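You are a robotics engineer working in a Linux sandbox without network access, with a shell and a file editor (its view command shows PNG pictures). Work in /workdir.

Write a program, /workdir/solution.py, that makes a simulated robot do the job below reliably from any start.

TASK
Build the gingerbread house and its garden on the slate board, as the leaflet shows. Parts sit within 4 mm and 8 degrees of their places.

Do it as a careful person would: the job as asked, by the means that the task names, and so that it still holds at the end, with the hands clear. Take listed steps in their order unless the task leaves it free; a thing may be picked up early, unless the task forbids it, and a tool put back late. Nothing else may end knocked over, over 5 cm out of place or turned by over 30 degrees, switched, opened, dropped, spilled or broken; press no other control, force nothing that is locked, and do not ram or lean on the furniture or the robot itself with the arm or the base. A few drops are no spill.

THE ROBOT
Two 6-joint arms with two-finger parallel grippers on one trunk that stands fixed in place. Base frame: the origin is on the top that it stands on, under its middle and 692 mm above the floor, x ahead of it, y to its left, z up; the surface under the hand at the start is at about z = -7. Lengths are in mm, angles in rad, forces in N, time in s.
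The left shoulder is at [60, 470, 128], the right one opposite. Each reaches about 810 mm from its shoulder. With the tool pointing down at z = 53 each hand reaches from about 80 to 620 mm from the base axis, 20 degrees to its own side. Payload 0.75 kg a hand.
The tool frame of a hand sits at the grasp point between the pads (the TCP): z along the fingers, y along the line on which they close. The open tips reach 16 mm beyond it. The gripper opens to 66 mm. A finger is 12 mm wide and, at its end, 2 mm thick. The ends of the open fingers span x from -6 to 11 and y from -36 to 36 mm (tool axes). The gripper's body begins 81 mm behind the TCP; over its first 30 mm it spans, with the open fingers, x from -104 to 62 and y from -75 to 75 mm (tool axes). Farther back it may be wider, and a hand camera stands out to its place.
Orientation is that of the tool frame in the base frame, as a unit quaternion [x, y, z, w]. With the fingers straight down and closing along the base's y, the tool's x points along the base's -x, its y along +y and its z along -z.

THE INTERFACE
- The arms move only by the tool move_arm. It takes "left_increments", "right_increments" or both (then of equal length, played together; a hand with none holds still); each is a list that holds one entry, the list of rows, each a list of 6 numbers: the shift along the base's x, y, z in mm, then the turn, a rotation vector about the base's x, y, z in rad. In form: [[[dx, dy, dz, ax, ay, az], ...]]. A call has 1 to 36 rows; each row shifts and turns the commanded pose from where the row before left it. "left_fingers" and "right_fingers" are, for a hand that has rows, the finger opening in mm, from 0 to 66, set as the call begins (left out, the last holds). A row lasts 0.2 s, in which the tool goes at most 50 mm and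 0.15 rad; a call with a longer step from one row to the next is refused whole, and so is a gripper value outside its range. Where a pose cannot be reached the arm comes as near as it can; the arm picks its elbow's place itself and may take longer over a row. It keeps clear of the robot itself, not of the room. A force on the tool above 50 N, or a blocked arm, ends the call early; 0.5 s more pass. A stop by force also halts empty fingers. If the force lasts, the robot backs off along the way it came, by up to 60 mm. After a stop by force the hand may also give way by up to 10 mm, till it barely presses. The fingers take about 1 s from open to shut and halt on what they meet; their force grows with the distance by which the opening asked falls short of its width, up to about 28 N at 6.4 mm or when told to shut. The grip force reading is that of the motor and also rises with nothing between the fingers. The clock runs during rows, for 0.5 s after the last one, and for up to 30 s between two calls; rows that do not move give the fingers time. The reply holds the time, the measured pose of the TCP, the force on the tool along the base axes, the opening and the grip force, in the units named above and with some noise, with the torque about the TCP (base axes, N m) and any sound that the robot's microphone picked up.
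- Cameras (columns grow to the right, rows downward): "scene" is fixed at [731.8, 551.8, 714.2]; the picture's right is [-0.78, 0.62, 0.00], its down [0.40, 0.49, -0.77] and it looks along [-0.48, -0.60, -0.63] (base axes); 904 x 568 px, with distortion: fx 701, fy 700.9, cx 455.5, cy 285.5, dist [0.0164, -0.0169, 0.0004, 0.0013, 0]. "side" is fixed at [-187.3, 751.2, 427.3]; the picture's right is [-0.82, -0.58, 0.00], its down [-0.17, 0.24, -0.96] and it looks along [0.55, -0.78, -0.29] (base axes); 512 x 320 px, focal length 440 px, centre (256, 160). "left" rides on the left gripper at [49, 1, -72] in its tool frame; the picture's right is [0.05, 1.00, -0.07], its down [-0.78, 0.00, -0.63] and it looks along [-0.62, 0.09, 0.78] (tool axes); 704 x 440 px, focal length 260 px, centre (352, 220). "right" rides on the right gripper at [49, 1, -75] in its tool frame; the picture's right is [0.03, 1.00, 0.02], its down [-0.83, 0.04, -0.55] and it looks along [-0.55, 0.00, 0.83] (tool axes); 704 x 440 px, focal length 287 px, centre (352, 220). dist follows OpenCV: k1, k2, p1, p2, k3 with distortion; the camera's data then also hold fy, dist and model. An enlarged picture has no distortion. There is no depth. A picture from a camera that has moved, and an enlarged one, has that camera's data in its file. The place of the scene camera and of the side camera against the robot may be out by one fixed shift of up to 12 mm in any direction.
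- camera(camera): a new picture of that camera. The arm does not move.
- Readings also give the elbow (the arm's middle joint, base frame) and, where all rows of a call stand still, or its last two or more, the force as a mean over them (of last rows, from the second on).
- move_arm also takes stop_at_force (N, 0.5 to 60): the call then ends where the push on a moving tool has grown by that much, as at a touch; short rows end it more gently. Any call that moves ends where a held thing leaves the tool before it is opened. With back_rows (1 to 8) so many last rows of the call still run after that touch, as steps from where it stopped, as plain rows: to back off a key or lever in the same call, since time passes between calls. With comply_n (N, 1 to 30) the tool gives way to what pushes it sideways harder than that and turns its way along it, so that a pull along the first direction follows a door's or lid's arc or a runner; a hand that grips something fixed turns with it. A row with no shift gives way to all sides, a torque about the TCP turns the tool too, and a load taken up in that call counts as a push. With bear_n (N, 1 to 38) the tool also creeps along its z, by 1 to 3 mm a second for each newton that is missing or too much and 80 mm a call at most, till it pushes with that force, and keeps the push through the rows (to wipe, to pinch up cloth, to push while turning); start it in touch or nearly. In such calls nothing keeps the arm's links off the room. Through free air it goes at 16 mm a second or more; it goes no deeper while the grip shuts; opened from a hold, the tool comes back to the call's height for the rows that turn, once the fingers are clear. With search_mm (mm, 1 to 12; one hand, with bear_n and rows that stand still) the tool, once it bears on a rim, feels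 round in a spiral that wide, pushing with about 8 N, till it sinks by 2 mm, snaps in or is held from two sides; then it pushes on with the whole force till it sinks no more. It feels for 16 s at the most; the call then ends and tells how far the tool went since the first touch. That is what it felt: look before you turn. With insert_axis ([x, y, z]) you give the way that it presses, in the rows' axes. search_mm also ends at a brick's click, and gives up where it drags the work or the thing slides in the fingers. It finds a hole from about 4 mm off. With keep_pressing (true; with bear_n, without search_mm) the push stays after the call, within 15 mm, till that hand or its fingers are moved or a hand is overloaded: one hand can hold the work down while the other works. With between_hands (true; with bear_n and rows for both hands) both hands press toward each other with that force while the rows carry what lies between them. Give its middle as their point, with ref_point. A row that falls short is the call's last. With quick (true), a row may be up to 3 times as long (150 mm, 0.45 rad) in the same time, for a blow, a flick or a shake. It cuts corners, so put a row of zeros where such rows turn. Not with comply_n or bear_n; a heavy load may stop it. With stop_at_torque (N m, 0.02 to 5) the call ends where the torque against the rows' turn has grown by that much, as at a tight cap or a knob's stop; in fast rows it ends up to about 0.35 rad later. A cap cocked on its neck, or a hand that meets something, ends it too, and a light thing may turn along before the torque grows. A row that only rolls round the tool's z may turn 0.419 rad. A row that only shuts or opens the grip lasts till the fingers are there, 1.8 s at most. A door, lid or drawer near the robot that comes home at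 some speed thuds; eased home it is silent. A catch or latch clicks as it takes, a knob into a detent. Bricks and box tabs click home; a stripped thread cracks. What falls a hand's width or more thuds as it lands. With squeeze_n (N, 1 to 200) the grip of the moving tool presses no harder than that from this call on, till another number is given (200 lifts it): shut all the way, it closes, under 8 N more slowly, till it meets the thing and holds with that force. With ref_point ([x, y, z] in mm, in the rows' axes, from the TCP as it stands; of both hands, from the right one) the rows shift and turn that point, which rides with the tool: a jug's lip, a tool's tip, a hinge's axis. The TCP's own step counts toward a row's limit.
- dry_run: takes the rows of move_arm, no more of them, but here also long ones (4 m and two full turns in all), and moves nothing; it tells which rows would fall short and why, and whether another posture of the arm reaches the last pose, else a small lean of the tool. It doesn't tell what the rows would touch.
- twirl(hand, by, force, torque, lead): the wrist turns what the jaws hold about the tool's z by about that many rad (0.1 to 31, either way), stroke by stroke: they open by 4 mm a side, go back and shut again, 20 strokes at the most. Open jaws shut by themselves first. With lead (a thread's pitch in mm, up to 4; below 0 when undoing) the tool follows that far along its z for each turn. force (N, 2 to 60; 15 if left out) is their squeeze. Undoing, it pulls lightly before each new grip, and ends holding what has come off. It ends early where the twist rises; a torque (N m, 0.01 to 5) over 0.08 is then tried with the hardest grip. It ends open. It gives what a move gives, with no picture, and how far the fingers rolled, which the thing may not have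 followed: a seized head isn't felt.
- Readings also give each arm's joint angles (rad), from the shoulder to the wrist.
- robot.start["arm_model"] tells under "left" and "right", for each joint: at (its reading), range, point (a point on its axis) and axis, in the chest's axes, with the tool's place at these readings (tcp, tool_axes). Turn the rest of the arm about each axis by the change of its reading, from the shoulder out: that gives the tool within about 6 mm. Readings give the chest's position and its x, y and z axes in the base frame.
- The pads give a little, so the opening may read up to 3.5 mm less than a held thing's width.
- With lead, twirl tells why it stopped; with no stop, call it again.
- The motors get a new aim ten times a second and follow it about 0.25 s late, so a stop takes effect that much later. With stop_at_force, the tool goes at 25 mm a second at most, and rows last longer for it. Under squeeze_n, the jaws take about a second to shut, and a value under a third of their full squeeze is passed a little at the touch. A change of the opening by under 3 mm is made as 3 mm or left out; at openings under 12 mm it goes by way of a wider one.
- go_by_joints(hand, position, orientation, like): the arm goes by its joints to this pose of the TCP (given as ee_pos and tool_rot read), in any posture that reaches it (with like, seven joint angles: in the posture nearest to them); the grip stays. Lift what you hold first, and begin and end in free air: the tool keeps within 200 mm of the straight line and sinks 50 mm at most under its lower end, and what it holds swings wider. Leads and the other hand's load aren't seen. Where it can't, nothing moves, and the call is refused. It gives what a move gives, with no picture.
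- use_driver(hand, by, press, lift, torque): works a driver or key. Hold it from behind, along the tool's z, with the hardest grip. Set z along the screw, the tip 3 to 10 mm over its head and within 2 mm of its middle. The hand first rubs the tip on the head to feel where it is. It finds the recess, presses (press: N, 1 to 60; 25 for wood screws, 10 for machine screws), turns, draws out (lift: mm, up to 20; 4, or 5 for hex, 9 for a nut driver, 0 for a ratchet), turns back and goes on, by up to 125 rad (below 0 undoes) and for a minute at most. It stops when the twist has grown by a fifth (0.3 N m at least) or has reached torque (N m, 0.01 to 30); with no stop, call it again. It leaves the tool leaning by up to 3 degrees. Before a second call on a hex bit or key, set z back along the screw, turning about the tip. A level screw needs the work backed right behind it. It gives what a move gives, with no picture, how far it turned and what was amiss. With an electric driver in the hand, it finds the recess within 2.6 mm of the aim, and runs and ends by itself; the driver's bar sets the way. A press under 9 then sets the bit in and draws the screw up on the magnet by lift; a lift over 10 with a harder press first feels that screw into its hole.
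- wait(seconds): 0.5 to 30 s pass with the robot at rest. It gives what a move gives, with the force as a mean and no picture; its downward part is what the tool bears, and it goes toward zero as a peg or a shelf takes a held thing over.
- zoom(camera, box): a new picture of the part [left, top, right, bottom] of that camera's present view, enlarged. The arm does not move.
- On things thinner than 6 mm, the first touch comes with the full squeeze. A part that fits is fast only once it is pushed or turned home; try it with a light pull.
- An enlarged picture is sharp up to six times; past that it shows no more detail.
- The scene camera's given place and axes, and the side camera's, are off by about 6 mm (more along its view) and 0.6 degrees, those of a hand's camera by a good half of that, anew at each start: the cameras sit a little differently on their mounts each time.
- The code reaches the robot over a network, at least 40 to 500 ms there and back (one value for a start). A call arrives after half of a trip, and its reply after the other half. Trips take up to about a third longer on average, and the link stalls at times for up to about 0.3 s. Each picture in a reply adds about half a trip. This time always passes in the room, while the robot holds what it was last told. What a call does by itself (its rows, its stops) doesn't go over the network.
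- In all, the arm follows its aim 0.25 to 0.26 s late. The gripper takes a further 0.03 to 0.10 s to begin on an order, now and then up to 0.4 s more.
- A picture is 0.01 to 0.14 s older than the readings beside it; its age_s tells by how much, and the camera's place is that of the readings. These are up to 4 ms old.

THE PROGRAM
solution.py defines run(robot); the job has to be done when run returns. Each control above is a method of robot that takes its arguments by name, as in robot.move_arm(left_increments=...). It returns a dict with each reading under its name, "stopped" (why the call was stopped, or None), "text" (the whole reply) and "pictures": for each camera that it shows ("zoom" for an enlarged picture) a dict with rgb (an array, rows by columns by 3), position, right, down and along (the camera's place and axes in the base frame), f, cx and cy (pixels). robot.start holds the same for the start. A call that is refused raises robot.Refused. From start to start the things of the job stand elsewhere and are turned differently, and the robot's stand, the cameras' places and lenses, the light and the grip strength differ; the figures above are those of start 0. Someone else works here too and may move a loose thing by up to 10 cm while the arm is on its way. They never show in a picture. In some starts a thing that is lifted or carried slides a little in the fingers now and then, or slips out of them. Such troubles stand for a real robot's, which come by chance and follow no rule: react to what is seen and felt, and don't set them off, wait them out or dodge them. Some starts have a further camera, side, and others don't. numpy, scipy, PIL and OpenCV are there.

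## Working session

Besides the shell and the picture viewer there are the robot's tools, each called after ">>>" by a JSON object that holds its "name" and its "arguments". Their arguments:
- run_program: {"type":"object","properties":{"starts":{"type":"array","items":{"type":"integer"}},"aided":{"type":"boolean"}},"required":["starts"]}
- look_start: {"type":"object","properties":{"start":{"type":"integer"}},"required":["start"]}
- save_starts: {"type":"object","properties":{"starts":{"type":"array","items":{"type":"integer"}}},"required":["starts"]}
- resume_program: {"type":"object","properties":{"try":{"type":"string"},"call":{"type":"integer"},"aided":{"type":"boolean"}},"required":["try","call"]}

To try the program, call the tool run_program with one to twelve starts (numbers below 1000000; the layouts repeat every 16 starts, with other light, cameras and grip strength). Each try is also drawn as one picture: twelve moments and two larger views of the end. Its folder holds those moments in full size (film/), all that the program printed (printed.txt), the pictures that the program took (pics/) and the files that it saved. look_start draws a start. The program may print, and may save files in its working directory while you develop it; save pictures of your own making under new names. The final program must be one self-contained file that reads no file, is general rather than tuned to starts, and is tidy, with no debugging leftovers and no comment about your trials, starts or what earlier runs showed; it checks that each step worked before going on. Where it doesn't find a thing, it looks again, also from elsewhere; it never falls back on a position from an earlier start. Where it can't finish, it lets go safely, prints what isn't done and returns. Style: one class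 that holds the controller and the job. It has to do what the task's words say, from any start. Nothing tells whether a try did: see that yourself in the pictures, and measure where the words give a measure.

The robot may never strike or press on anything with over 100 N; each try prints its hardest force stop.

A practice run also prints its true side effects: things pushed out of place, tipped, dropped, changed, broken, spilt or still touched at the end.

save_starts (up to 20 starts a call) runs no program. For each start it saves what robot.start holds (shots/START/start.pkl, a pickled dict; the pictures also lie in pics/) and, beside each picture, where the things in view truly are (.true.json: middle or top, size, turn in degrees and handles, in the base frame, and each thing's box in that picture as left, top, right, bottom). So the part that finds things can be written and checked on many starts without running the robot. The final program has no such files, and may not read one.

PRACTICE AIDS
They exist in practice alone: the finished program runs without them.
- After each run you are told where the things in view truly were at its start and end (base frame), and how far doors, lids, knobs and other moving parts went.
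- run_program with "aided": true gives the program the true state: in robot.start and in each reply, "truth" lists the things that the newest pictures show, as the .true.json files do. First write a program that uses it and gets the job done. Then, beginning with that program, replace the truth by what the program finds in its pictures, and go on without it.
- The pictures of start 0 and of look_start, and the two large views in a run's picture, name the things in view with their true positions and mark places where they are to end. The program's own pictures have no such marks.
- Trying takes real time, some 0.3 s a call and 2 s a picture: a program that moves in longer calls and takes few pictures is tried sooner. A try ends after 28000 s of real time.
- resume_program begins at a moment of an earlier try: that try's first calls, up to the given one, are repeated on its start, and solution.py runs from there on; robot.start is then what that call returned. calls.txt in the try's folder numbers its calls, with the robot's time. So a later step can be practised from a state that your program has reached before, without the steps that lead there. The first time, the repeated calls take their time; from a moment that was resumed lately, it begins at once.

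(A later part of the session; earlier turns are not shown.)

```bash
cd /workdir && cat src/10_math.py src/20_shapes.py
```

```text
"""Builds the gingerbread house and its garden on the slate board.

One Kalman filter holds the size of the kit, the errors of both arms and of the cameras, and the pose
of every thing. It is fed by matching the things' outlines to the pictures. Grips and paths are planned
against that model, and every part is guided into its place by sight and checked there.

Lengths are in mm and angles in rad. Poses are 4 x 4 matrices. Shapes are given at the kit's nominal
size; a biscuit's x runs along its foot, its y through its thickness and its z upwards.
"""
import itertools
from types import SimpleNamespace as Record

import cv2
import numpy as np
from scipy import ndimage
from scipy.optimize import linear_sum_assignment
from scipy.sparse.csgraph import dijkstra
from scipy.spatial import ConvexHull
from scipy.spatial.distance import cdist
from scipy.spatial.transform import Rotation

# ---------------------------------------------------------------------------------------------- poses

X, Y, Z = np.eye(3)


def length(v):
    return np.linalg.norm(v, axis=-1)


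def unit(v):
    return v / np.maximum(length(v), 1e-12)[..., None]


def dot(a, b):
    return (a * b).sum(-1)


def shift(v):
    """The pose, or stack of poses, that shifts by v."""
    v = np.asarray(v, float)
    pose = np.tile(np.eye(4), v.shape[:-1] + (1, 1))
    pose[..., :3, 3] = v
    return pose


def turn(axis, angle):
    """The pose, or stack of poses, that turns about the axis numbered 0, 1 or 2."""
    pose = np.tile(np.eye(4), np.shape(angle) + (1, 1))
    i, j = (axis + 1) % 3, (axis + 2) % 3
    pose[..., i, i] = pose[..., j, j] = np.cos(angle)
    pose[..., j, i] = np.sin(angle)
    pose[..., i, j] = -pose[..., j, i]
    return pose


def twist(v):
    """The pose, or stack of poses, of a shift and a rotation vector."""
    v = np.array(v, float)
    pose = shift(v[..., :3])
    pose[..., :3, :3] = Rotation.from_rotvec(v[..., 3:]).as_matrix()
    return pose


def step_between(a, b):
    """The shift and the rotation vector, in the outer axes, that lead from pose a to pose b."""
    rotation = Rotation.from_matrix(b[..., :3, :3] @ np.swapaxes(a[..., :3, :3], -1, -2))
    return np.concatenate([b[..., :3, 3] - a[..., :3, 3], rotation.as_rotvec()], -1)


def blend(a, b, shares):
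    """Poses on the straight way from pose a to pose b."""
    return shift(a[:3, 3]) @ twist(np.outer(shares, step_between(a, b))) @ shift(-a[:3, 3]) @ a


def inverse(pose):
    return np.linalg.inv(pose)


def carry(pose, points):
    """Points moved by a pose, or by each of a stack of poses."""
    points = np.asarray(points, float)
    if points.ndim == 1:
        return pose[..., :3, :3] @ points + pose[..., :3, 3]
    return points @ np.swapaxes(pose[..., :3, :3], -1, -2) + pose[..., None, :3, 3]


def adjoint(pose):
    """Maps a small twist in the pose's own frame to the same motion in the base frame."""
    axes = pose[:3, :3]
    out = np.zeros((6, 6))
    out[:3, :3] = out[3:, 3:] = axes
    out[:3, 3:] = np.cross(pose[:3, 3], axes.T).T
    return out


def among(thing, things):
    return any(thing is other for other in things)


def corners(low, high):
    return np.array(list(itertools.product(*zip(low, high))), float)


# ---------------------------------------------------------------------------------------------- robot

SHOULDER = np.array([60.0, 470.0, 128.1])
UPPER_ARM, FOREARM, HAND = np.array([60.0, 0.0, 300.0]), 300.0, 199.8
JOINT_AXES = (2, 1, 1, 2, 1, 2)
JOINT_LOW = np.array([-2.6, -0.65, 0.36, -2.6, 0.25, -3.0])
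JOINT_HIGH = np.array([2.6, 1.17, 2.85, 2.6, 2.14, 3.0])
PAD = np.array([4.2, 0.0, 9.0])  # the middle of the pads in the tool frame
FINGER = np.array([[16.5, -1, 9.5, 0, 2], [-20, -13, 20, 2.5, 19], [-45, -22, 35, 4.3, 27],
                   [-72, -18, 28, 5, 28]])  # sections: z, from x, to x, from y, to y
LINK_BOXES = [(0, (-75, -75, -135), (75, 75, -45)), (0, (-45, -55, -45), (45, 55, 35)),
              (1, (-22, -35, 0), (22, 35, 300)), (1, (-22, -50, 275), (85, 50, 325)),
              (2, (-25, -38, -25), (25, 38, 320)), (4, (-38, -36, -15), (38, 36, 68)),
              (5, (-38, -20, -132), (20, 20, -97)), (5, (-16, -77, -98), (24, 77, -72)),
              (5, (-110, -23, -137), (-38, 23, -95)), (5, (24, -11, -94), (63, 11, -70))]
LINK_BALLS = np.array([(0, 0, 0, -90, 85), (0, 0, 0, 0, 60), (2, 0, 0, 0, 58)]
                      + [(1, 0, 0, z, 42) for z in (90, 160, 230, 295)]
                      + [(2, 0, 0, z, 40) for z in (60, 110, 160, 210, 255, 300)]
                      + [(5, 4, y, -85, 24) for y in range(-63, 64, 21)]
                      + [(5, 52, 0, -82, 14), (5, 35, 0, -84, 10), (5, -85, 0, -116, 34), (5, -50, 0, -120, 24),
                         (5, -8, 0, -115, 36), (5, 0, 0, -155, 44)], float)  # link, x, y, z, radius
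FIRST_MOVING, FIRST_FOREARM, FIRST_HAND = 2, 7, 13  # among those balls
HAND_OUTLINE = [(-1, 16.5), (9.5, 16.5), (20, -20), (35, -45), (35, -70), (63, -70), (63, -94), (42, -104), (42, -200),
                (-42, -200), (-42, -137), (-110, -137), (-110, -95), (-38, -95), (-22, -72), (-22, -45), (-13, -20)]
JOINT_REACH = np.array([450, 450, 350, 170, 220, 110])  # about how far a rad of each joint moves the hand
STIFFNESS = np.array([100, 105, 135, 27, 50, 20])  # of the joints, in N m a rad
SLACK = np.array([[2.2, 2, 1, 2.5, 3, 1.2], [0, 24, 8, 2, 5, 0]]) * 1e-3  # their lag from friction: bare, and by load
SAG = np.array([0, 33, 3, 13, 16, 0]) * 1e-3  # how far they sink below their command, by load
TARE = np.array([0, 0.83, 0.2, 0, 0, 0])  # what their torques read with neither friction nor touch, by load


def link_frames(q):
    """The six links' poses in the shoulder's frame, the tool last; q may be a stack."""
    q = np.asarray(q, float)
    frames = [turn(2, q[..., 0])]
    frames.append(frames[-1] @ turn(1, q[..., 1]))
    frames.append(frames[-1] @ shift(UPPER_ARM) @ turn(1, q[..., 2]))
    frames.append(frames[-1] @ shift(FOREARM * Z) @ turn(2, q[..., 3]))
    frames.append(frames[-1] @ turn(1, q[..., 4]))
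    frames.append(frames[-1] @ turn(2, q[..., 5]) @ shift(HAND * Z))
    return np.stack(frames, -3)


def solve_joints(tool):
    """Joint angles for a tool pose, or a stack of them, in the shoulder's frame."""
    wrist = tool[..., :3, 3] - HAND * tool[..., :3, 2]
    upper, crook = length(UPPER_ARM), np.arctan2(UPPER_ARM[0], UPPER_ARM[2])
    bend = np.arccos(np.clip((dot(wrist, wrist) - upper ** 2 - FOREARM ** 2) / (2 * upper * FOREARM), -1, 1))
    waist = np.arctan2(wrist[..., 1], wrist[..., 0])
    shoulder = (np.arctan2(length(wrist[..., :2]), wrist[..., 2]) - crook
                - np.arctan2(FOREARM * np.sin(bend), upper + FOREARM * np.cos(bend)))
    hand = turn(1, -shoulder - bend - crook) @ turn(2, -waist) @ tool
    return np.stack([waist, shoulder, bend + crook, np.arctan2(hand[..., 1, 2], hand[..., 0, 2]),
                     np.arccos(np.clip(hand[..., 2, 2], -1, 1)), np.arctan2(hand[..., 2, 1], -hand[..., 2, 0])], -1)


def joint_room(q):
    """How far the joints are from their nearest limit, or the gripper's housing from the forearm."""
    housing = JOINT_HIGH[4] - 0.36 * np.clip((np.abs(q[..., 5]) - 1.8) / 0.7, 0, 1) - q[..., 4]
    return np.minimum(np.minimum(q - JOINT_LOW, JOINT_HIGH - q).min(-1), housing)


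def joint_loads(q):
    """The share of its greatest gravity torque that each joint bears."""
    frames = link_frames(q)
    weight = carry(frames[..., 5, :, :], (-12, 0, -110))
    return np.stack([-np.cross(frames[..., i, :3, axis], weight - frames[..., i, :3, 3])[..., 2] / reach
                     for i, (axis, reach) in enumerate(zip(JOINT_AXES, (600, 600, 350, 90, 90, 90)))], -1)


def joint_slack(q):
    return SLACK[0] + SLACK[1] * np.abs(joint_loads(q))


def hull_planes(points):
    return np.unique(ConvexHull(points).equations.round(6), axis=0)


def finger_solids(side):
    """The bounding planes of the two convex pieces of a shut finger."""
    sections = [[(x, side * y, z) for x in (x0, x1) for y in (y0, y1)] for z, x0, x1, y0, y1 in FINGER]
    return [hull_planes(np.concatenate(sections[:2])), hull_planes(np.concatenate(sections[1:]))]


def finger_balls(gap):
    """Balls (x, y, z, radius) that fill both fingers at this opening, in the tool frame."""
    balls = []
    for z in (15.3, 12.5, 9, 4, -2, -10, -20, -33, -47, -62):
        x0, x1, y0, y1 = (np.interp(-z, -FINGER[:, 0], column) for column in FINGER.T[1:])
        radius = (y1 - y0) / 2
        for x, side in itertools.product(np.linspace(x0 + 0.8 * radius, x1 - 0.8 * radius, 2 + (z > 0)), (-1, 1)):
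            balls.append((x, side * (gap + y0 + y1) / 2, z, radius))
    return np.array(balls)


LINK_SOLIDS = [(link, hull_planes(corners(low, high))) for link, low, high in LINK_BOXES]
FINGER_SOLIDS = [(side, planes) for side in (-1, 1) for planes in finger_solids(side)]


def crosses(planes, start, ends, margin):
    """Whether the lines from start to the ends run into a convex solid that is grown by the margin."""
    outside = planes[:, :3] @ start + planes[:, 3] - margin
    rate = planes[:, :3] @ (ends - start).T + 1e-12
    at = -outside[:, None] / rate
    enter, leave = np.where(rate < 0, at, -np.inf).max(0), np.where(rate > 0, at, np.inf).min(0)
    return (enter < leave) & (enter > 0) & (enter < 1)


# --------------------------------------------------------------------------------------------- shapes

TABLE, GINGER, WOOD, CLIP, SLATE, SUGAR = range(6)
THICK, SLAB, CLIP_HEIGHT, RACK_FLOOR, RACK_TOP, CANDY_RADIUS = 6.0, 10.0, 9.0, 14.0, 28.0, 6.0
FIELD_RIM, FIELD_GRAIN = 40, 2  # a prism's distance field reaches this far and has so many cells a mm


def prism(polygon, thick, stuff, frame=np.eye(4), bevel=0.4, spacing=2.0):
    """A polygon in x and z, drawn out along y. Each edge sample holds its place, its direction and the
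    normals of the two faces that meet there."""
    polygon = np.array(polygon, float)
    if cv2.contourArea(polygon.astype(np.float32), True) < 0:
        polygon = polygon[::-1]
    vertices = np.insert(polygon, 1, 0, axis=1)
    sides = np.roll(vertices, -1, 0) - vertices
    normals = np.cross(Y, unit(sides))

    def shares(span):
        count = max(1, int(span / spacing))
        return (np.arange(count) + 0.5) / count

    edges = []
    for i, (vertex, side) in enumerate(zip(vertices, sides)):
        edges += [(vertex + side * share + face * thick / 2, unit(side), normals[i], face)
                  for face in (-Y, Y) for share in shares(length(side))]
        if normals[i - 1] @ unit(side) < -0.1:
            edges += [(vertex + Y * thick * (share - 0.5), Y, normals[i - 1], normals[i]) for share in shares(thick)]
    edges = np.array(edges) @ frame[:3, :3].T
    edges[:, 0] += frame[:3, 3]
    low, high = vertices.min(0) - Y * thick / 2, vertices.max(0) + Y * thick / 2
    field = None
    if len(polygon) != 4:
        xs, zs = (np.arange(low[i] - FIELD_RIM, high[i] + FIELD_RIM, 1 / FIELD_GRAIN) for i in (0, 2))
        contour = polygon.astype(np.float32)
        field = -np.array([[cv2.pointPolygonTest(contour, (x, z), True) for z in zs] for x in xs])
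    return Record(edges=edges, low=low, high=high, field=field, back=inverse(frame), stuff=stuff, bevel=bevel)


def block(middle, size, stuff, frame=np.eye(4), **finish):
    x, z = size[0] / 2, size[2] / 2
    return prism([(-x, -z), (x, -z), (x, z), (-x, z)], size[1], stuff, frame @ shift(middle), **finish)


def polygon_distance(solid, points):
    """The signed distance from a prism's polygon, for points in the prism's own frame."""
    if solid.field is None:
        beyond = np.maximum(solid.low - points, points - solid.high)[..., ::2]
        return length(np.maximum(beyond, 0)) + np.minimum(beyond.max(-1), 0)
    cells = np.rint((points - solid.low + FIELD_RIM)[..., ::2] * FIELD_GRAIN).astype(int)
    cells = np.clip(cells, 0, np.array(solid.field.shape) - 1)
    return solid.field[cells[..., 0], cells[..., 1]]


def shape_distance(shape, points):
    """The signed distance of points from a shape; from afar, that from its box."""
    out = length(np.maximum(np.maximum(shape.low - points, points - shape.high), 0))
    near = out < FIELD_RIM
    if near.any():
        points, best = points[near], np.inf
        for solid in shape.bulk:
            local = carry(solid.back, points)
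            flat, across = polygon_distance(solid, local), np.abs(local[:, 1]) - solid.high[1]
            outside = np.hypot(np.maximum(flat, 0), np.maximum(across, 0))
            best = np.minimum(best, outside + np.minimum(np.maximum(flat, across), 0))
        out[near] = best
    return out


def box_span(low, high, start, rays):
    """Which rays meet a box, and at what multiples of themselves they enter and leave it."""
    rays = rays.T + 1e-12
    a, b = (low - start)[:, None] / rays, (high - start)[:, None] / rays
    enter, leave = np.minimum(a, b).max(0), np.maximum(a, b).min(0)
    met = np.flatnonzero((enter < leave) & (leave > 0))
    return met, enter[met], leave[met]


def shape_hits(shape, start, rays):
    """At what multiple of itself each ray first meets a shape, and the stuff that it meets."""
    first, stuff = np.full(len(rays), np.inf), np.full(len(rays), TABLE)
    near = box_span(shape.low, shape.high, start, rays)[0]
    for solid in shape.solids if len(near) else ():
        origin, local = carry(solid.back, start), rays[near] @ solid.back[:3, :3].T
        met, enter, leave = box_span(solid.low, solid.high, origin, local)
        if len(met) and solid.field is not None:
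            at = enter[:, None] + (leave - enter)[:, None] * np.linspace(0, 1, 16)
            inside = polygon_distance(solid, origin + at[..., None] * local[met, None]) < 0
            enter = np.where(inside, at, np.inf).min(1)
        closer = enter < first[near[met]]
        first[near[met][closer]], stuff[near[met][closer]] = enter[closer], solid.stuff
    return first, stuff


def make_shape(solids, bulk=None, **more):
    """A rigid set of prisms; bulk is a coarser set that is used for clearances."""
    counts = [len(solid.edges) for solid in solids]
    box = np.concatenate([carry(inverse(solid.back), corners(solid.low, solid.high)) for solid in solids])
    return Record(solids=solids, bulk=bulk or solids, low=box.min(0), high=box.max(0),
                  middle=(box.min(0) + box.max(0)) / 2, edges=np.concatenate([solid.edges for solid in solids]),
                  stuff=np.repeat([solid.stuff for solid in solids], counts),
                  bevel=np.repeat([solid.bevel for solid in solids], counts), **more)


def rim_balls(polygon, radius, spacing):
    """Balls (x, y, z, radius) along a polygon in x and z."""
    points = np.concatenate([np.linspace(a, b, int(length(b - a) / spacing) + 1, endpoint=False)
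                             for a, b in zip(polygon, np.roll(polygon, -1, 0))])
    return np.insert(points, (1, 2), (0, radius), axis=1)


def biscuit(half, holds):
    """A biscuit from the right half of its outline; holds are the spots (x, z) fit for the pads."""
    polygon = np.array(half + [(-x, z) for x, z in half[::-1] if x > 0], float)
    hull = polygon[ConvexHull(polygon).vertices]
    return make_shape([prism(polygon, THICK, GINGER)], holds=holds + [(-x, z) for x, z in holds if x > 0],
                      rim=rim_balls(hull - THICK / 2 * unit(hull - hull.mean(0)), THICK / 2, 13))


def slot(x, mouth, end):
    """The outline of a chamfered slot, from its left lip to its right one."""
    lip = mouth + 2.2 * np.sign(end - mouth)
    return [(x - 5.5, mouth), (x - 3.9, lip), (x - 3.9, end), (x + 3.9, end), (x + 3.9, lip), (x + 5.5, mouth)]


def rack_shape(width, pitch, contents, gap=7.6):
    slots = (np.arange(len(contents)) - (len(contents) - 1) / 2) * pitch
    end = slots[-1] + 14
    solids = [block((0, 0, RACK_FLOOR / 2), (width, 2 * end, RACK_FLOOR), WOOD, spacing=5, bevel=1.0)]
    for y0, y1 in zip(np.r_[-end, slots + gap / 2], np.r_[slots - gap / 2, end]):
        solids.append(block((0, (y0 + y1) / 2, (RACK_FLOOR + RACK_TOP) / 2), (width, y1 - y0, RACK_TOP - RACK_FLOOR),
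                            WOOD, spacing=5, bevel=1.0))
    return make_shape(solids, [block((0, 0, RACK_TOP / 2), (width, 2 * end, RACK_TOP), WOOD, spacing=50)],
                      slots=slots, contents=contents)


def standing(x, y, quarter=0):
    return shift((x, y, SLAB)) @ turn(2, quarter * np.pi / 2)


def sloping(side):
    return standing(0, 40, side) @ shift(135 * Z) @ turn(0, -np.pi / 4) @ shift((0, -THICK / 2, -88.9))


# The leaflet's steps: each part's kind, its place on the board, and how high above that place its foot
# meets a clip or a slot on the way down.
LEAFLET = [
    [("toadstool", standing(-42, -62), (9,))] + [("fence", standing(x, -108), (9,)) for x in (-68, 68)],
    [("lower tree half", standing(x, -52), (9,)) for x in (-110, 110)],
    [("upper tree half", standing(x, -52, 1), (84, 42)) for x in (-110, 110)],
    [("side wall", standing(x, 40, 1), (9,)) for x in (-48, 48)],
    [("gable", standing(0, y), (80, 40)) for y in (-12, 92)],
    [("roof panel", sloping(side), ()) for side in (-1, 1)],
    [("candy stick", standing(0, 40, 1) @ shift(136.2 * Z), ())],
]
# Poses against their places at which parts may be let go where the fingers have no room to follow them home.
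RELEASES = {"upper tree half": shift(np.outer((0, 9, 15, 18), Z)),
            "roof panel": shift(Z) @ turn(0, np.radians([1, 5, 8, 11, 14]))}
# The middles of the leaflet's prints, on its card.
PRINTS = [(x, 0, z) for x in (-153, -51, 51, 153) for z in (122, 214)] + [(-102, 0, 45), (102, 0, 45)]
CLIPPED = {"toadstool": 14.4, "fence": 40.4, "lower tree half": 28.4, "side wall": 70.4}  # middle to clip's end


def board_shape():
    slab = block((0, 0, SLAB / 2), (300, 250, SLAB), SLATE, spacing=6, bevel=1.5)
    solids, bulk, clips = [slab], [slab], []
    for (kind, place, _), half_turn in itertools.product(itertools.chain(*LEAFLET), (0, np.pi)):
        if kind in CLIPPED:
            frame = place @ turn(2, half_turn) @ shift((CLIPPED[kind], 0, CLIP_HEIGHT / 2))
            bars = [((2.9, 0, 0), (5.8, 19.9))] + [((-2.75, y, 0), (16.9, 6.6)) for y in (-6.75, 6.75)]
            solids += [block(at, size + (CLIP_HEIGHT,), CLIP, frame, spacing=4, bevel=2.5) for at, size in bars]
            bulk.append(block((-2.75, 0, 0), (16.9, 20, CLIP_HEIGHT), CLIP, frame, spacing=50))
            clips.append(carry(frame, (-2, 0, 1.5)))
    return make_shape(solids, bulk, clips=np.array(clips))


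def leaflet_shape(lean, size):
    depth, height = 300 * size * np.sin(lean), 300 * size * np.cos(lean)
    return make_shape([prism([(-4, 0), (150 * size, 0), (depth - 4, height)], 424 * size, TABLE, turn(2, np.pi / 2), spacing=12)])


def kit_shapes():
    tree = [(28, 0), (28, 11), (15, 35), (23, 35), (11, 60), (18, 60), (9, 84)]
    cap = [(21 * np.cos(a), 26 + 21 * np.sin(a)) for a in np.arange(4) * np.pi / 8] + [(0, 47)]
    ring = [(CANDY_RADIUS * np.cos(a), CANDY_RADIUS * (1 + np.sin(a))) for a in np.arange(16) * np.pi / 8]
    candy = prism(ring, 130, SUGAR, turn(2, np.pi / 2), bevel=0)
    return {
        "fence": biscuit([(40, 0), (40, 32), (33, 40), (26, 32), (26, 26), (18, 26), (18, 32), (11, 40), (4, 32),
                          (4, 26)], [(11, 26.5), (32, 26.5)]),
        "toadstool": biscuit([(14, 0), (14, 13), (10, 13), (7, 26)] + cap, [(0, 35), (11, 35)]),
        "lower tree half": biscuit(tree + slot(0, 84, 42)[:2:-1], [(9.5, 66), (11, 43), (16, 12)]),
        "upper tree half": biscuit(slot(0, 0, 42)[3:] + tree, [(0, 79), (12, 67), (14, 43), (16, 12)]),
        "side wall": biscuit([(70, 0), (70, 80)] + slot(52, 80, 40)[::-1], [(0, 64), (34, 64), (63, 66), (58, 30)]),
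        "gable": biscuit(slot(48, 0, 40) + [(65, 0), (65, 60), (77.8, 72.8), (70.7, 79.9), (62.9, 72.1), (0, 135)],
                         [(0, 112), (20, 94), (44, 70), (53, 52)]),
        "roof panel": biscuit([(70, 0), (70, 88)], [(0, 80), (30, 80), (58, 77), (64.5, 62), (64.5, 44)]),
        "candy stick": make_shape([candy], holds=[(x, 9.5) for x in (0, 15, 30)],
                                  rim=np.array([(x, 0, CANDY_RADIUS, CANDY_RADIUS) for x in range(-60, 61, 10)])),
        "board": board_shape(),
        "leaflet": leaflet_shape(0.4, 1),
        "stick rest": make_shape([block((0, 0, 11), (90, 28, 22), TABLE, spacing=5)]),
        "wide rack": rack_shape(150, 43, 2 * ["side wall", "roof panel", "gable"]),
        "narrow rack": rack_shape(100, 40, ["toadstool"] + 2 * ["fence", "lower tree half", "upper tree half"]),
    }
```

```bash
cd /workdir && cat src/30_image.py src/40_state.py
```

```text
# ------------------------------------------------------------------------------------------- pictures

WARMER, COOLER, BRIGHTER, DARKER, UNLIKE, LIT, NO_CUE = range(7)  # how the inside of an outline stands out
CUES = np.full((6, 6), NO_CUE)  # by the stuff inside and the stuff behind
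CUES[GINGER, [TABLE, WOOD, CLIP, SLATE]] = CUES[WOOD, [TABLE, CLIP, SLATE]] = WARMER
CUES[CLIP, GINGER], CUES[CLIP, SLATE], CUES[SLATE, TABLE], CUES[SUGAR, :SUGAR] = COOLER, BRIGHTER, DARKER, UNLIKE


def camera_pose(data):
    pose = shift(data["position"])
    pose[:3, :3] = Rotation.from_matrix(np.array([data["right"], data["down"], data["along"]]).T).as_matrix()
    return pose


def tones(rgb):
    """The warmth, lightness and redness of colours, each in units of a clear contrast."""
    red, green, blue = np.moveaxis(np.log(rgb + 8), -1, 0)
    lightness = np.log(rgb[..., 0] + rgb[..., 1] + rgb[..., 2] + 45)
    return np.stack([(red - blue) / 0.9 + (red - green) / 0.22, lightness / 0.45, (red + blue - 2 * green) / 0.4], -1)


def project(picture, points):
    """The pixels and the depths of points in the base frame."""
    local = carry(inverse(picture.pose), points)
    return local[..., :2] / np.maximum(local[..., 2:], 1) * picture.f + picture.centre, local[..., 2]


def in_frame(picture, pixels, depth, rim=5):
    return (depth > 15) & (pixels >= rim).all(-1) & (pixels < picture.size - 1 - rim).all(-1)


def pick(image, pixels):
    """The image's values at the nearest pixels."""
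    columns = np.clip(pixels[..., 0] + 0.5, 0, image.shape[1] - 1).astype(np.int32)
    rows = np.clip(pixels[..., 1] + 0.5, 0, image.shape[0] - 1).astype(np.int32)
    return image[rows, columns]


def edge_candidates(picture, pixels, normals, cues, reach):
    """Looks along each normal for edges: their offsets in pixels, and how well each fits the cue."""
    offsets = np.arange(-np.ceil(reach) - 3, np.ceil(reach) + 3.1, 0.5)
    profile = 0
    for aside in (-1.5, 0, 1.5):
        at = (pixels + aside * normals[:, ::-1] * (-1, 1))[:, None] + offsets[:, None] * normals[:, None]
        profile = profile + cv2.remap(picture.rgb, at.astype(np.float32), None, cv2.INTER_LINEAR,
                                      borderMode=cv2.BORDER_REPLICATE) / 3
    slope = length(profile[:, 7:-3] - profile[:, 3:-7])
    before, here, after = slope[:, :-2], slope[:, 1:-1], slope[:, 2:]
    peak = (here > before) & (here >= after)
    where = offsets[6:-6] + 0.25 * peak * (before - after) / np.minimum(before - 2 * here + after, -1e-6)
    shades = tones(profile)
    warm, lit, red = np.moveaxis(shades[:, 2:-10] - shades[:, 10:-2], -1, 0)
    sugar = np.maximum(red, lit)
    fit = np.choose(cues[:, None], [warm, -warm, lit + np.minimum(warm + 1.5, 0), -lit, sugar, 2 * lit])
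    return where, np.clip(fit, 0, 1) ** 2 * peak * np.clip(here / 9, 0, 1)


def contrast(picture, inner, outer, cues):
    """How well the colours at pairs of pixels inside and outside an outline fit its cues, up to 1."""
    warm, lit, red = np.moveaxis(pick(picture.tones, inner) - pick(picture.tones, outer), -1, 0)
    fit = warm * np.array([1, -1, 0, 0, 0, 0])[cues] + lit * np.array([0, 0, 1, -1, 0, 1.3])[cues]
    if (cues == UNLIKE).any():
        fit = np.where(cues == UNLIKE, np.maximum(red, lit), fit)
    return np.clip(fit, -0.3, 1)


def balanced(picture):
    """The picture's colours as multiples of the pale table top's."""
    few = picture.rgb[::6, ::6].reshape(-1, 3)
    darkest = few.min(1)
    return (picture.rgb + 8) / (np.median(few[darkest > 0.6 * np.percentile(darkest, 92)], axis=0) + 8)


def brownness(picture, least):
    """From 0 to 1: how surely each pixel is brown by at least that much."""
    red, green, blue = np.moveaxis(np.log(balanced(picture)), -1, 0)
    return np.clip(np.minimum((red - blue - least) / 0.15 + 0.5, (green - blue) / 0.1), 0, 1) * (red > green)


def stripiness(picture):
    """From 0 to 1: how surely each pixel lies among red stripes with white ones between them."""
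    red, green, blue = np.moveaxis(np.log(balanced(picture)), -1, 0)
    is_red = ((red - green > 0.3) & (green - blue < 0.8 * (red - green)) & (red > -0.9)).astype(np.uint8)
    is_white = (np.minimum(green, blue) > -0.5) & (cv2.morphologyEx(is_red, cv2.MORPH_CLOSE, np.ones((19, 19))) > is_red)
    shares = [cv2.GaussianBlur(mask.astype(np.float32), (0, 0), 3) for mask in (is_red, is_white)]
    return np.clip(np.minimum(*shares) / 0.1, 0, 1)


def bare_patches(picture):
    """Labels the wide, smooth patches that have about the table's colour; all else gets 0."""
    colour = np.log(cv2.GaussianBlur(balanced(picture), (0, 0), 0.7))
    red, green, blue = np.moveaxis(colour, -1, 0)
    slope = np.hypot(cv2.Sobel(colour, -1, 1, 0), cv2.Sobel(colour, -1, 0, 1)).max(-1) / 8
    slack = 0.07 + 0.25 * np.maximum(-green, 0)
    plain = (np.abs(red - green) < slack) & (np.abs(blue - green) < slack) & (green > -0.9) & (green < 0.4)
    plain = cv2.erode((plain & (slope < 0.028)).astype(np.uint8), np.ones((5, 5)))
    _, labels, stats, _ = cv2.connectedComponentsWithStats(plain, connectivity=4)
    return ndimage.maximum_filter(labels * (stats[labels, cv2.CC_STAT_AREA] > 2500), 7)


MAP_LOW, MAP_HIGH = np.array([-60.0, -640.0]), np.array([760.0, 640.0])  # the part of the table that is searched


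def map_points(cell, z):
    """A level grid of points over the table, indexed by x and y."""
    xs, ys = (np.arange(low, high, cell) for low, high in zip(MAP_LOW, MAP_HIGH))
    return np.stack(np.broadcast_arrays(xs[:, None], ys[None], z), -1)


def match_clips(picture, clips, height):
    """Finds the pattern of the board's white clips. Gives the indices of those seen, their pixels, and
    the board's place and turn as complex numbers; or None."""
    cell = 2.0
    pixels, depth = project(picture, map_points(cell, height))
    seen = in_frame(picture, pixels, depth, 1)
    pale = np.log(cv2.remap(picture.rgb.min(-1), pixels.astype(np.float32), None, cv2.INTER_LINEAR) + 10)
    pale[~seen] = pale.max()
    ground = cv2.morphologyEx(pale, cv2.MORPH_OPEN, np.ones((15, 15)))
    slate = (ground < np.percentile(pale[seen], 80) - 0.6) & (pick(brownness(picture, 0.4), pixels) < 0.5)
    _, _, stats, middles = cv2.connectedComponentsWithStats(((pale - ground > 0.75) & seen).astype(np.uint8))
    middles = middles[(stats[:, 4] > 25) & (stats[:, 2:4].max(1) < 22) & (stats[:, 2:4].min(1) > 5)]
    middles = middles[pick(cv2.blur(slate.astype(np.float32), (25, 25)), middles) > 0.6][:60]
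    if len(middles) < 6:
        return None
    blobs = (middles[:, ::-1] * cell + MAP_LOW) @ (1, 1j)
    model = clips[:, :2] @ (1, 1j)
    a, b = np.nonzero(np.triu(np.abs(model[:, None] - model) > 70))
    c, d = np.nonzero(np.abs(blobs[:, None] - blobs) > 50)
    factors = (blobs[d] - blobs[c])[:, None] / (model[b] - model[a])
    i, j = np.nonzero(np.abs(np.log(np.abs(factors))) < 0.22)
    if not len(i):
        return None
    factors, places = factors[i, j], blobs[c[i]] - factors[i, j] * model[a[j]]
    misses = np.min([np.abs(places[:, None] + factors[:, None] * model - blob) for blob in blobs], 0)
    best = np.argmax(np.exp(-0.5 * (misses / 6) ** 2).sum(1))
    found = np.flatnonzero(misses[best] < 11)
    if len(found) < 7:
        return None
    nearest = blobs[np.abs((places[best] + factors[best] * model[found])[:, None] - blobs).argmin(1)]
    spots = project(picture, np.c_[nearest.real, nearest.imag, np.full(len(found), height)])[0]
    return Record(picture=picture, found=found, pixels=spots, place=places[best], factor=factors[best])


# ---------------------------------------------------------------------------------------- the builder

# How a thing may sit, as shifts along and turns about its own axes: the standard deviations of its pose, and how
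# far it is searched for when it seems to have been displaced.
ON_TABLE = np.array([(2, 2, 0.2, 0.001, 0.001, 0.016), (40, 40, 0, 0, 0, 0.25)])
IN_SLOT = np.array([(1.5, 0.4, 0.2, 0.015, 0.003, 0.006), (25, 1, 1, 0.13, 0.02, 0.02)])
IN_HAND = np.array([(2, 0.6, 2, 0.015, 0.035, 0.015), (14, 1, 14, 0.08, 0.3, 0.08)])
IN_PLACE = np.array([(0.8, 0.5, 0.6, 0.015, 0.006, 0.01), (8, 5, 9, 0.17, 0.1, 0.08)])
LYING = np.array([(3, 3, 0.2, 0, 0.002, 0.04), (20, 20, 0, 0, 0, 0.2)])
PROPPED = np.array([(3, 3, 2, 0, 0.04, 0.04), (15, 12, 7, 0, 0.18, 0.15)])
NUDGED = np.array([0.7, 0.7, 0, 0, 0, 0.004])
ROOM_CELL, TALLEST = 8.0, 260.0  # the cells of the map of other things, and how tall those may be
BERTH = 16.0  # the clearance that is kept on long ways
OPENING, STANDOFF = 18.0, 42.0  # the fingers' opening round a part, and from how far they come to it
SQUEEZE, TOUCH = 14.0, 4.0  # the grip on a part, and the downward force that counts as a touch
WIDE = 66.0  # the fingers' opening for looking
JOINT_NOISE = np.array([0.7, 0.7, 0.7, 1.0, 1.0, 1.0]) * 1e-3
ARM_ERRORS = np.r_[[0.045] * 6,  # the joints' zeros
                   0, 0.012, 0.008, 0.005, 0.005, 0,  # their give under the arm's weight
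                   4, 4, 4, 0.008, 0.008, 0,  # the place of the shoulder
                   3.5, 3.5, 3.5, 0.006, 0.006, 0.006,  # the seat of the hand's camera
                   JOINT_NOISE]  # what the joints' readings miss just now
# The left hand's stations for looking over the table: x, y, z, and its heading, lean and roll in degrees.
STATIONS = [(300, 200, 310, 0, 0, 0), (190, 220, 320, 100, 28, 0), (280, 240, 320, 55, 25, 10),
            (370, 380, 330, 0, -28, 0), (290, 150, 330, -5, -28, 0), (190, 210, 310, -10, 8, -12),
            (310, 210, 310, -90, 12, 0), (330, 210, 320, -150, 25, -15), (310, 330, 320, -185, 38, 0)]


class Builder:
    """The controller and the job."""

    def __init__(self, robot):
        self.robot = robot
        self.random = np.random.default_rng(0)
        self.shapes = kit_shapes()
        self.hand_outline = prism(HAND_OUTLINE, 1, TABLE, spacing=50)
        self.state, self.covariance = np.array([1.0, -6.0]), np.diag([0.04, 8.0]) ** 2
        self.cameras = {}
        self.arms = [self.make_arm("left", 1), self.make_arm("right", -1)]
        for name, data in robot.start["pictures"].items():
            arm = next((arm for arm in self.arms if arm.name == name), None)
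            self.cameras[name] = Record(
                name=name, arm=arm, f=data["f"], centre=np.array([data["cx"], data["cy"]]),
                size=np.array(data["rgb"].shape[1::-1]),
                mount=(inverse(self.as_read(arm, arm.q)) if arm else np.eye(4)) @ camera_pose(data),
                index=arm.index[18:24] if arm else self.add_states([6, 6, 9, 0.012, 0.012, 0.012]))
        self.things = []  # those whose places are known
        self.room, self.rooms, self.surveyed = None, [], False
        self.board, self.candy, self.leaflet, self.rest, self.trial = map(
            self.add_thing, ("board", "candy stick", "leaflet", "stick rest", "fence"))
        self.racks = [self.add_thing("wide rack"), self.add_thing("narrow rack")]
        for rack in self.racks:
            rack.stock, rack.studied = [self.add_thing(kind) for kind in rack.shape.contents], False
        self.parts = self.racks[0].stock + self.racks[1].stock + [self.candy]
        self.places = [Record(step=step, kind=kind, on=self.board, pose=pose, gates=gates, play=IN_PLACE)
                       for step, entries in enumerate(LEAFLET) for kind, pose, gates in entries]

    def make_arm(self, name, side):
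        arm = Record(name=name, side=side, shoulder=shift(SHOULDER * (1, side, 1)), held=None,
                     index=self.add_states(ARM_ERRORS), lead_doubt=100.0, claim=np.zeros((0, 6)))
        self.read(arm, self.robot.start)
        arm.command = shift(self.as_read(arm, arm.q)[:3, 3]) @ turn(1, np.pi)
        arm.lead = step_between(self.aim(arm, arm.q, 0), arm.command)
        return arm

    def read(self, arm, reply):
        mirror = np.array([-arm.side, 1, 1, -arm.side, 1, -arm.side])
        arm.q = np.delete(reply[arm.name + "_joint angles"], 2) * mirror
        arm.gap = reply[arm.name + "_finger_gap"]
        frames = link_frames(arm.q)
        axes = frames[range(6), :3, JOINT_AXES]
        torques = (np.cross(axes, frames[3, :3, 3] - frames[:, :3, 3]) @ reply[arm.name + "_ft_force"] / 1000
                   + axes @ reply[arm.name + "_wrist_torque"])
        arm.effort = (TARE * joint_loads(arm.q) - torques) / STIFFNESS  # how far each motor pulls ahead of its joint

    def other(self, arm):
        return self.arms[arm is self.arms[0]]

    # ------------------------------------------------------------------------------- the filter's state

    @property
    def scale(self):
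        return self.state[0]

    @property
    def table(self):
        return self.state[1]

    def add_states(self, deviations):
        index = len(self.state) + np.arange(len(deviations))
        self.state = np.pad(self.state, (0, len(index)))
        self.covariance = np.pad(self.covariance, (0, len(index)))
        self.loosen(index, deviations)
        return index

    def loosen(self, index, deviations):
        self.covariance[index, index] += np.square(deviations)

    def forget(self, index, deviations):
        self.state[index] = self.covariance[index] = self.covariance[:, index] = 0
        self.loosen(index, deviations)

    def add_thing(self, kind):
        return Record(kind=kind, shape=self.shapes[kind], index=self.add_states(np.zeros(6)), on=None, arm=None,
                      place=None, astray=False, shown=0, matched=0.0)

    def put(self, thing, pose, play, on=None, arm=None, pivot=np.zeros(3)):
        """Takes the thing to be at this pose, riding on another thing, in a hand or on the table."""
        self.remove(thing)
        self.things.append(thing)
        thing.on, thing.arm, thing.pivot, thing.play = on, arm, pivot, play
        thing.seat = inverse(self.carrier_pose(thing)) @ pose @ shift(pivot)
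        if on:
            thing.seat[:3, 3] /= self.scale
        if arm:
            arm.held = thing
        self.forget(thing.index, play[0])

    def remove(self, thing):
        """Takes the thing's whereabouts to be unknown."""
        self.things = [other for other in self.things if other is not thing]
        if thing.arm:
            thing.arm.held = None
        thing.on = thing.arm = thing.place = None

    def riders(self, thing):
        return [other for other in self.things if other.on is thing]

    def as_read(self, arm, q):
        """The tool's pose as the robot itself reckons it from these joint readings."""
        return arm.shoulder @ link_frames(q)[..., 5, :, :]

    def joint_errors(self, arm, q):
        errors = self.state[arm.index]
        return errors[:6] + errors[6:12] * joint_loads(q) + errors[24:]

    def arm_base(self, arm):
        return arm.shoulder @ twist(self.state[arm.index[12:18]])

    def links(self, arm, q):
        """Where the links truly are at these joint readings."""
        return self.arm_base(arm) @ link_frames(q + self.joint_errors(arm, q))

    def tool(self, arm):
        return self.links(arm, arm.q)[5]

    def joints_for(self, arm, tool):
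        """The joint readings at which the tool truly has this pose, or these poses."""
        q = solve_joints(inverse(self.arm_base(arm)) @ tool)
        return q - self.joint_errors(arm, q - self.state[arm.index[:6]])

    def carrier_pose(self, thing):
        return self.pose(thing.on) if thing.on else self.tool(thing.arm) if thing.arm else shift(self.table * Z)

    def sized(self, pose):
        """A pose whose place is given at the kit's nominal size, at its true size."""
        return shift(pose[:3, 3] * (self.scale - 1)) @ pose

    def pose(self, thing):
        seat = self.sized(thing.seat) if thing.on else thing.seat
        return self.carrier_pose(thing) @ seat @ twist(self.state[thing.index]) @ shift(-thing.pivot)

    def model(self, thing):
        """Maps the thing's nominal shape into the base frame."""
        return self.pose(thing) * (self.scale, self.scale, self.scale, 1)

    def middle(self, thing):
        return carry(self.model(thing), thing.shape.middle)

    def lens_pose(self, camera, q=None):
        base = self.links(camera.arm, camera.arm.q if q is None else q)[5] if camera.arm else np.eye(4)
        return base @ camera.mount @ twist(self.state[camera.index])

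    def tool_motion(self, arm, q):
        """How the tool moves with each entry of the state: six rows of a twist and one of growth."""
        links = self.links(arm, q)
        axes = links[range(6), :3, JOINT_AXES]
        joints = np.r_[np.cross(links[:, :3, 3], axes).T, axes.T]
        motion = np.zeros((7, len(self.state)))
        motion[:6, arm.index] = np.c_[joints, joints * joint_loads(q), adjoint(self.arm_base(arm)),
                                      np.zeros((6, 6)), joints]
        return motion

    def lens_motion(self, picture):
        camera = picture.camera
        motion = self.tool_motion(camera.arm, picture.q) if camera.arm else np.zeros((7, len(self.state)))
        motion[:6, camera.index] = adjoint(picture.pose)
        return motion

    def thing_motion(self, thing):
        pose = self.pose(thing)
        if thing.on:
            motion = self.thing_motion(thing.on)
        else:
            motion = self.tool_motion(thing.arm, thing.arm.q) if thing.arm else np.zeros((7, len(self.state)))
            motion[2, 1] = not thing.arm
            motion[[0, 1, 2, 6], 0] = np.r_[-pose[:3, 3], 1] / self.scale
        motion[:6, thing.index] = adjoint(pose @ shift(thing.pivot))
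        return motion

    def correct(self, prior, tracks):
        """One Kalman step from the prior state; gives the new state and its covariance."""
        information, pull = np.zeros_like(self.covariance), np.zeros_like(prior)
        for track in tracks:
            weighted = track.rows.T * track.weights
            gathered = weighted @ track.rows @ track.motion
            information += track.motion.T @ gathered
            pull += track.motion.T @ (weighted @ track.offsets + gathered @ (track.state - prior))
        covariance = np.linalg.solve(np.eye(len(prior)) + self.covariance @ information, self.covariance)
        return prior + covariance @ pull, (covariance + covariance.T) / 2
```

```bash
cd /workdir && cat src/50_see.py 
```

```text
    # ------------------------------------------------------------------------------------------ seeing

    def snap(self, name, points=None, rim=25):
        """A picture from a camera, enlarged onto the points if any are given; None if it can't see them."""
        camera = self.cameras[name]
        pose = self.lens_pose(camera)
        low, high = np.zeros(2), camera.size
        if points is not None:
            pixels, depth = project(Record(pose=pose, f=camera.f, centre=camera.centre), points)
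            if not in_frame(camera, pixels, depth).any():
                return None
            half = np.maximum(np.ptp(pixels, axis=0) / 2 + rim * camera.f / max(depth.mean(), 50), camera.size / 12)
            half = camera.size * min((half / camera.size).max(), 0.5)
            middle = np.clip((pixels.min(0) + pixels.max(0)) / 2, half, camera.size - half)
            low, high = middle - half, middle + half
        data = self.robot.zoom(camera=name, box=[int(round(v)) for v in (*low, *high)])["pictures"]["zoom"]
        return self.develop(camera, data)

    def develop(self, camera, data):
        rgb = cv2.GaussianBlur(np.asarray(data["rgb"], np.float32), (0, 0), 0.7)
        return Record(camera=camera, rgb=rgb, tones=tones(rgb), f=data["f"],
                      centre=np.array([data["cx"], data["cy"]]) - 0.5, size=np.array(rgb.shape[1::-1]),
                      q=camera.arm.q if camera.arm else None, stands=self.stands(), pose=self.lens_pose(camera))

    def stands(self):
        return [(arm, arm.q, arm.gap) for arm in self.arms]

    def behind_robot(self, eye, points, stands):
        """Which of the points the arms hide from the eye."""
        hidden = np.zeros(len(points), bool)
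        for arm, q, gap in stands:
            back = inverse(self.links(arm, q))
            eyes, ends = carry(back, eye), carry(back, points)
            own = length(eyes[5]) < 110
            for link, planes in LINK_SOLIDS[:5] if own else LINK_SOLIDS:
                hidden |= crosses(planes, eyes[link], ends[link], 5)
            for side, planes in FINGER_SOLIDS:
                hidden |= crosses(planes, eyes[5] - Y * side * gap / 2, ends[5] - Y * side * gap / 2, 1.2 if own else 2.5)
        return hidden

    def first_hits(self, eye, points):
        """How far behind each point the eye's ray meets a thing (below 0: before it), and its stuff."""
        first, stuff = np.full(len(points), np.inf), np.full(len(points), TABLE)
        for thing in self.things:
            back = inverse(self.model(thing))
            at, met = shape_hits(thing.shape, carry(back, eye), (points - eye) @ back[:3, :3].T)
            first, stuff = np.minimum(at, first), np.where(at < first, met, stuff)
        return (first - 1) * length(points - eye), stuff

    def edge_points(self, thing, eye, samples):
        """Where these samples of the thing's edges show from the eye, and their normals across the view.
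        A normal leads out of the thing, or at a crease away from the face that looks upwards."""
        model = self.model(thing)
        point, along, first, second = np.moveaxis(thing.shape.edges[samples] @ model[:3, :3].T / self.scale, 1, 0)
        point = point * self.scale + model[:3, 3]
        view = unit(point - eye)
        crease = dot(first, view) * dot(second, view) > 0
        outward = np.where(crease[:, None], np.sign(first - second)[:, 2:] * (second - first), first + second)
        normal = unit(np.cross(along, view))
        normal *= np.sign(dot(normal, outward))[:, None]
        bulge = np.where(crease[:, None], unit(first + second), normal) - (first + second) / (1 + dot(first, second))[:, None]
        return point + thing.shape.bevel[samples, None] * self.scale * bulge, normal

    def outlines(self, picture, things, most=140):
        """For each of the things, the samples of its edges that should stand out in the picture."""
        eye, drafts = picture.pose[:3, 3], []
        for thing in things:
            model = self.model(thing)
            point, along, first, second = np.moveaxis(thing.shape.edges, 1, 0)
            view, up = unit(point - carry(inverse(model), eye)), unit(model[2, :3])
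            shown = np.array([dot(first, view), dot(second, view)])
            rise = np.array([first @ up, second @ up])
            lit = ((rise > 0.6) & (shown < -0.25)).any(0) & np.isin(thing.shape.stuff, (GINGER, WOOD))
            crease = lit & (shown < -0.2).all(0) & (rise.min(0) < 0.3)
            pixels, depth = project(picture, carry(model, point))
            samples = np.flatnonzero(((shown[0] * shown[1] < 0) | crease) & (np.abs(dot(along, view)) < 0.95)
                                     & in_frame(picture, pixels, depth) & (depth < 2.2 * picture.f))
            limit = most * (2 + 3 * (len(thing.shape.solids) > 1))
            if len(samples) > limit:
                samples = samples[np.linspace(0, len(samples) - 1, limit).astype(int)]
            if len(samples):
                drafts.append((thing, samples, crease[samples], lit[samples], *self.edge_points(thing, eye, samples)))
        if not drafts:
            return []
        beside = np.concatenate([point + 1.2 * normal * ~crease[:, None] for _, _, crease, _, point, normal in drafts])
        gaps, stuffs = self.first_hits(eye, beside)
        gaps[self.behind_robot(eye, beside, picture.stands)] = -np.inf
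        cuts, found = np.cumsum([len(draft[1]) for draft in drafts])[:-1], []
        for (thing, samples, crease, lit, point, normal), gap, behind in zip(drafts, np.split(gaps, cuts), np.split(stuffs, cuts)):
            stuff = thing.shape.stuff[samples]
            step = crease | (lit & (behind == stuff) & (gap > 3))
            cues = np.where(step, LIT, CUES[stuff, behind])
            kept = (cues != NO_CUE) & (gap > np.where(stuff == CLIP, 2, -2))
            if kept.sum() >= 4:
                found.append(Record(thing=thing, picture=picture, samples=samples[kept], cues=cues[kept],
                                    points=point[kept], normals=normal[kept]))
        return found

    def linearise(self, track):
        """Works out how the track's points move across their normals, in pixels, as the state changes."""
        picture = track.picture
        track.pixels, depth = project(picture, track.points)
        flat = (track.normals @ picture.pose[:3, :3])[:, :2]
        track.across, track.grain = unit(flat), picture.f / depth
        gain = track.normals * (track.grain / length(flat))[:, None]
        track.rows = np.c_[gain, np.cross(track.points, gain), dot(gain, track.points)]
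        track.motion = self.thing_motion(track.thing) - self.lens_motion(picture)
        track.state = self.state

    def fuse(self, pictures, things):
        """Fits the state to the things' outlines in the pictures. Each thing is left with the count of its
        edge samples that should show and the share that did; things that don't match are left out."""
        for picture in pictures:
            picture.pose = self.lens_pose(picture.camera, picture.q)
        tracks = [track for picture in pictures for track in self.outlines(picture, things)]
        prior = self.state
        for thing in things:
            thing.shown, thing.matched = 0, 0.0
        while tracks:
            covariance = self.settle_tracks(pictures, tracks)
            for thing in things:
                hits = [track.hits for track in tracks if track.thing is thing]
                if hits:
                    thing.shown, thing.matched = sum(map(len, hits)), np.concatenate(hits).mean()
            sound = [track for track in tracks if track.thing.matched > 0.4]
            if len(sound) == len(tracks):
                self.covariance = covariance
                break
            tracks, self.state = sound, prior
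        for picture in pictures:
            picture.pose = self.lens_pose(picture.camera, picture.q)
        return tracks

    def settle_tracks(self, pictures, tracks):
        """Draws the outlines onto the edges near them, with an ever narrower reach."""
        prior = self.state
        for round_, breadth in enumerate(np.geomspace(1.3, 0.06, 9)):
            for picture in pictures if round_ % 3 == 0 else ():
                picture.pose = self.lens_pose(picture.camera, picture.q)
            for track in tracks:
                if round_ % 3 == 0:
                    track.points, track.normals = self.edge_points(track.thing, track.picture.pose[:3, 3], track.samples)
                    self.linearise(track)
                    doubt = track.motion @ self.covariance @ track.motion.T
                    track.doubt = np.minimum(np.sqrt(np.abs(dot(track.rows @ doubt, track.rows))), 16)
                    track.noise = np.hypot(0.45, 0.15 * track.grain)
                    reach = (2.2 * breadth * track.doubt + 3 * track.noise).max() + 1
                    track.where, track.fit = edge_candidates(track.picture, track.pixels, track.across, track.cues, reach)
                width = np.hypot(1.5 * track.noise, breadth * track.doubt)
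                expected = track.rows @ (track.motion @ (self.state - track.state))
                votes = track.fit * np.exp(-0.5 * ((track.where - expected[:, None]) / width[:, None]) ** 2)
                total = votes.sum(1)
                track.offsets, track.hits = dot(votes, track.where) / (total + 1e-12), total > 0.12
                track.weights = total / (total + 0.15) * (1.5 / width) ** 2 / (1 + len(total) / 40)
            self.state, covariance = self.correct(prior, tracks)
        return covariance

    def outline_scores(self, tracks, motions, width):
        """For each rigid motion of the tracks' outlines, the summed contrast across them."""
        total = np.zeros(len(motions))
        for track in tracks:
            picture = track.picture
            reach = np.maximum(width, 1.3 * length(track.points - picture.pose[:3, 3]) / picture.f)[:, None]
            lens = np.c_[np.eye(3)[:, :2] * picture.f, np.r_[picture.centre, 1]] @ inverse(picture.pose)[:3]
            views = (lens @ motions).astype(np.float32).reshape(-1, 4)
            pixels = []
            for points in (track.points - reach * track.normals, track.points + reach * track.normals):
                seen = (views @ np.c_[points, np.ones(len(points))].T.astype(np.float32)).reshape(len(motions), 3, -1)
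                pixels.append(np.moveaxis(seen[:, :2] / np.maximum(seen[:, 2:], 1), 1, -1))
            total += contrast(picture, *pixels, track.cues).sum(1)
        return total

    def search(self, things, pictures, frame, spread, count=1200):
        """The rigid motion of the things, within about this spread along and about the frame's axes, that
        lays their outlines best on the pictures; and the mean contrast there."""
        tracks = [track for picture in pictures for track in self.outlines(picture, things, 25 + 60 // len(things))]
        if not tracks:
            return np.eye(4), 0.0
        tries = self.random.uniform(-1, 1, (count, 6))
        tries *= np.abs(tries) * spread
        tries[0] = 0
        for width, share in ((3.0, 0.15), (2.2, 0.08), (1.5, 0.04), (1.0, 0.02), (0.7, 0)):
            scores = self.outline_scores(tracks, frame @ twist(tries) @ inverse(frame), width)
            best = tries[np.argsort(-scores)[:10]]
            tries = np.r_[best, np.repeat(best, 18, 0) + self.random.normal(size=(180, 6)) * spread * share]
        return frame @ twist(best[0]) @ inverse(frame), scores.max() / sum(len(track.cues) for track in tracks)
```

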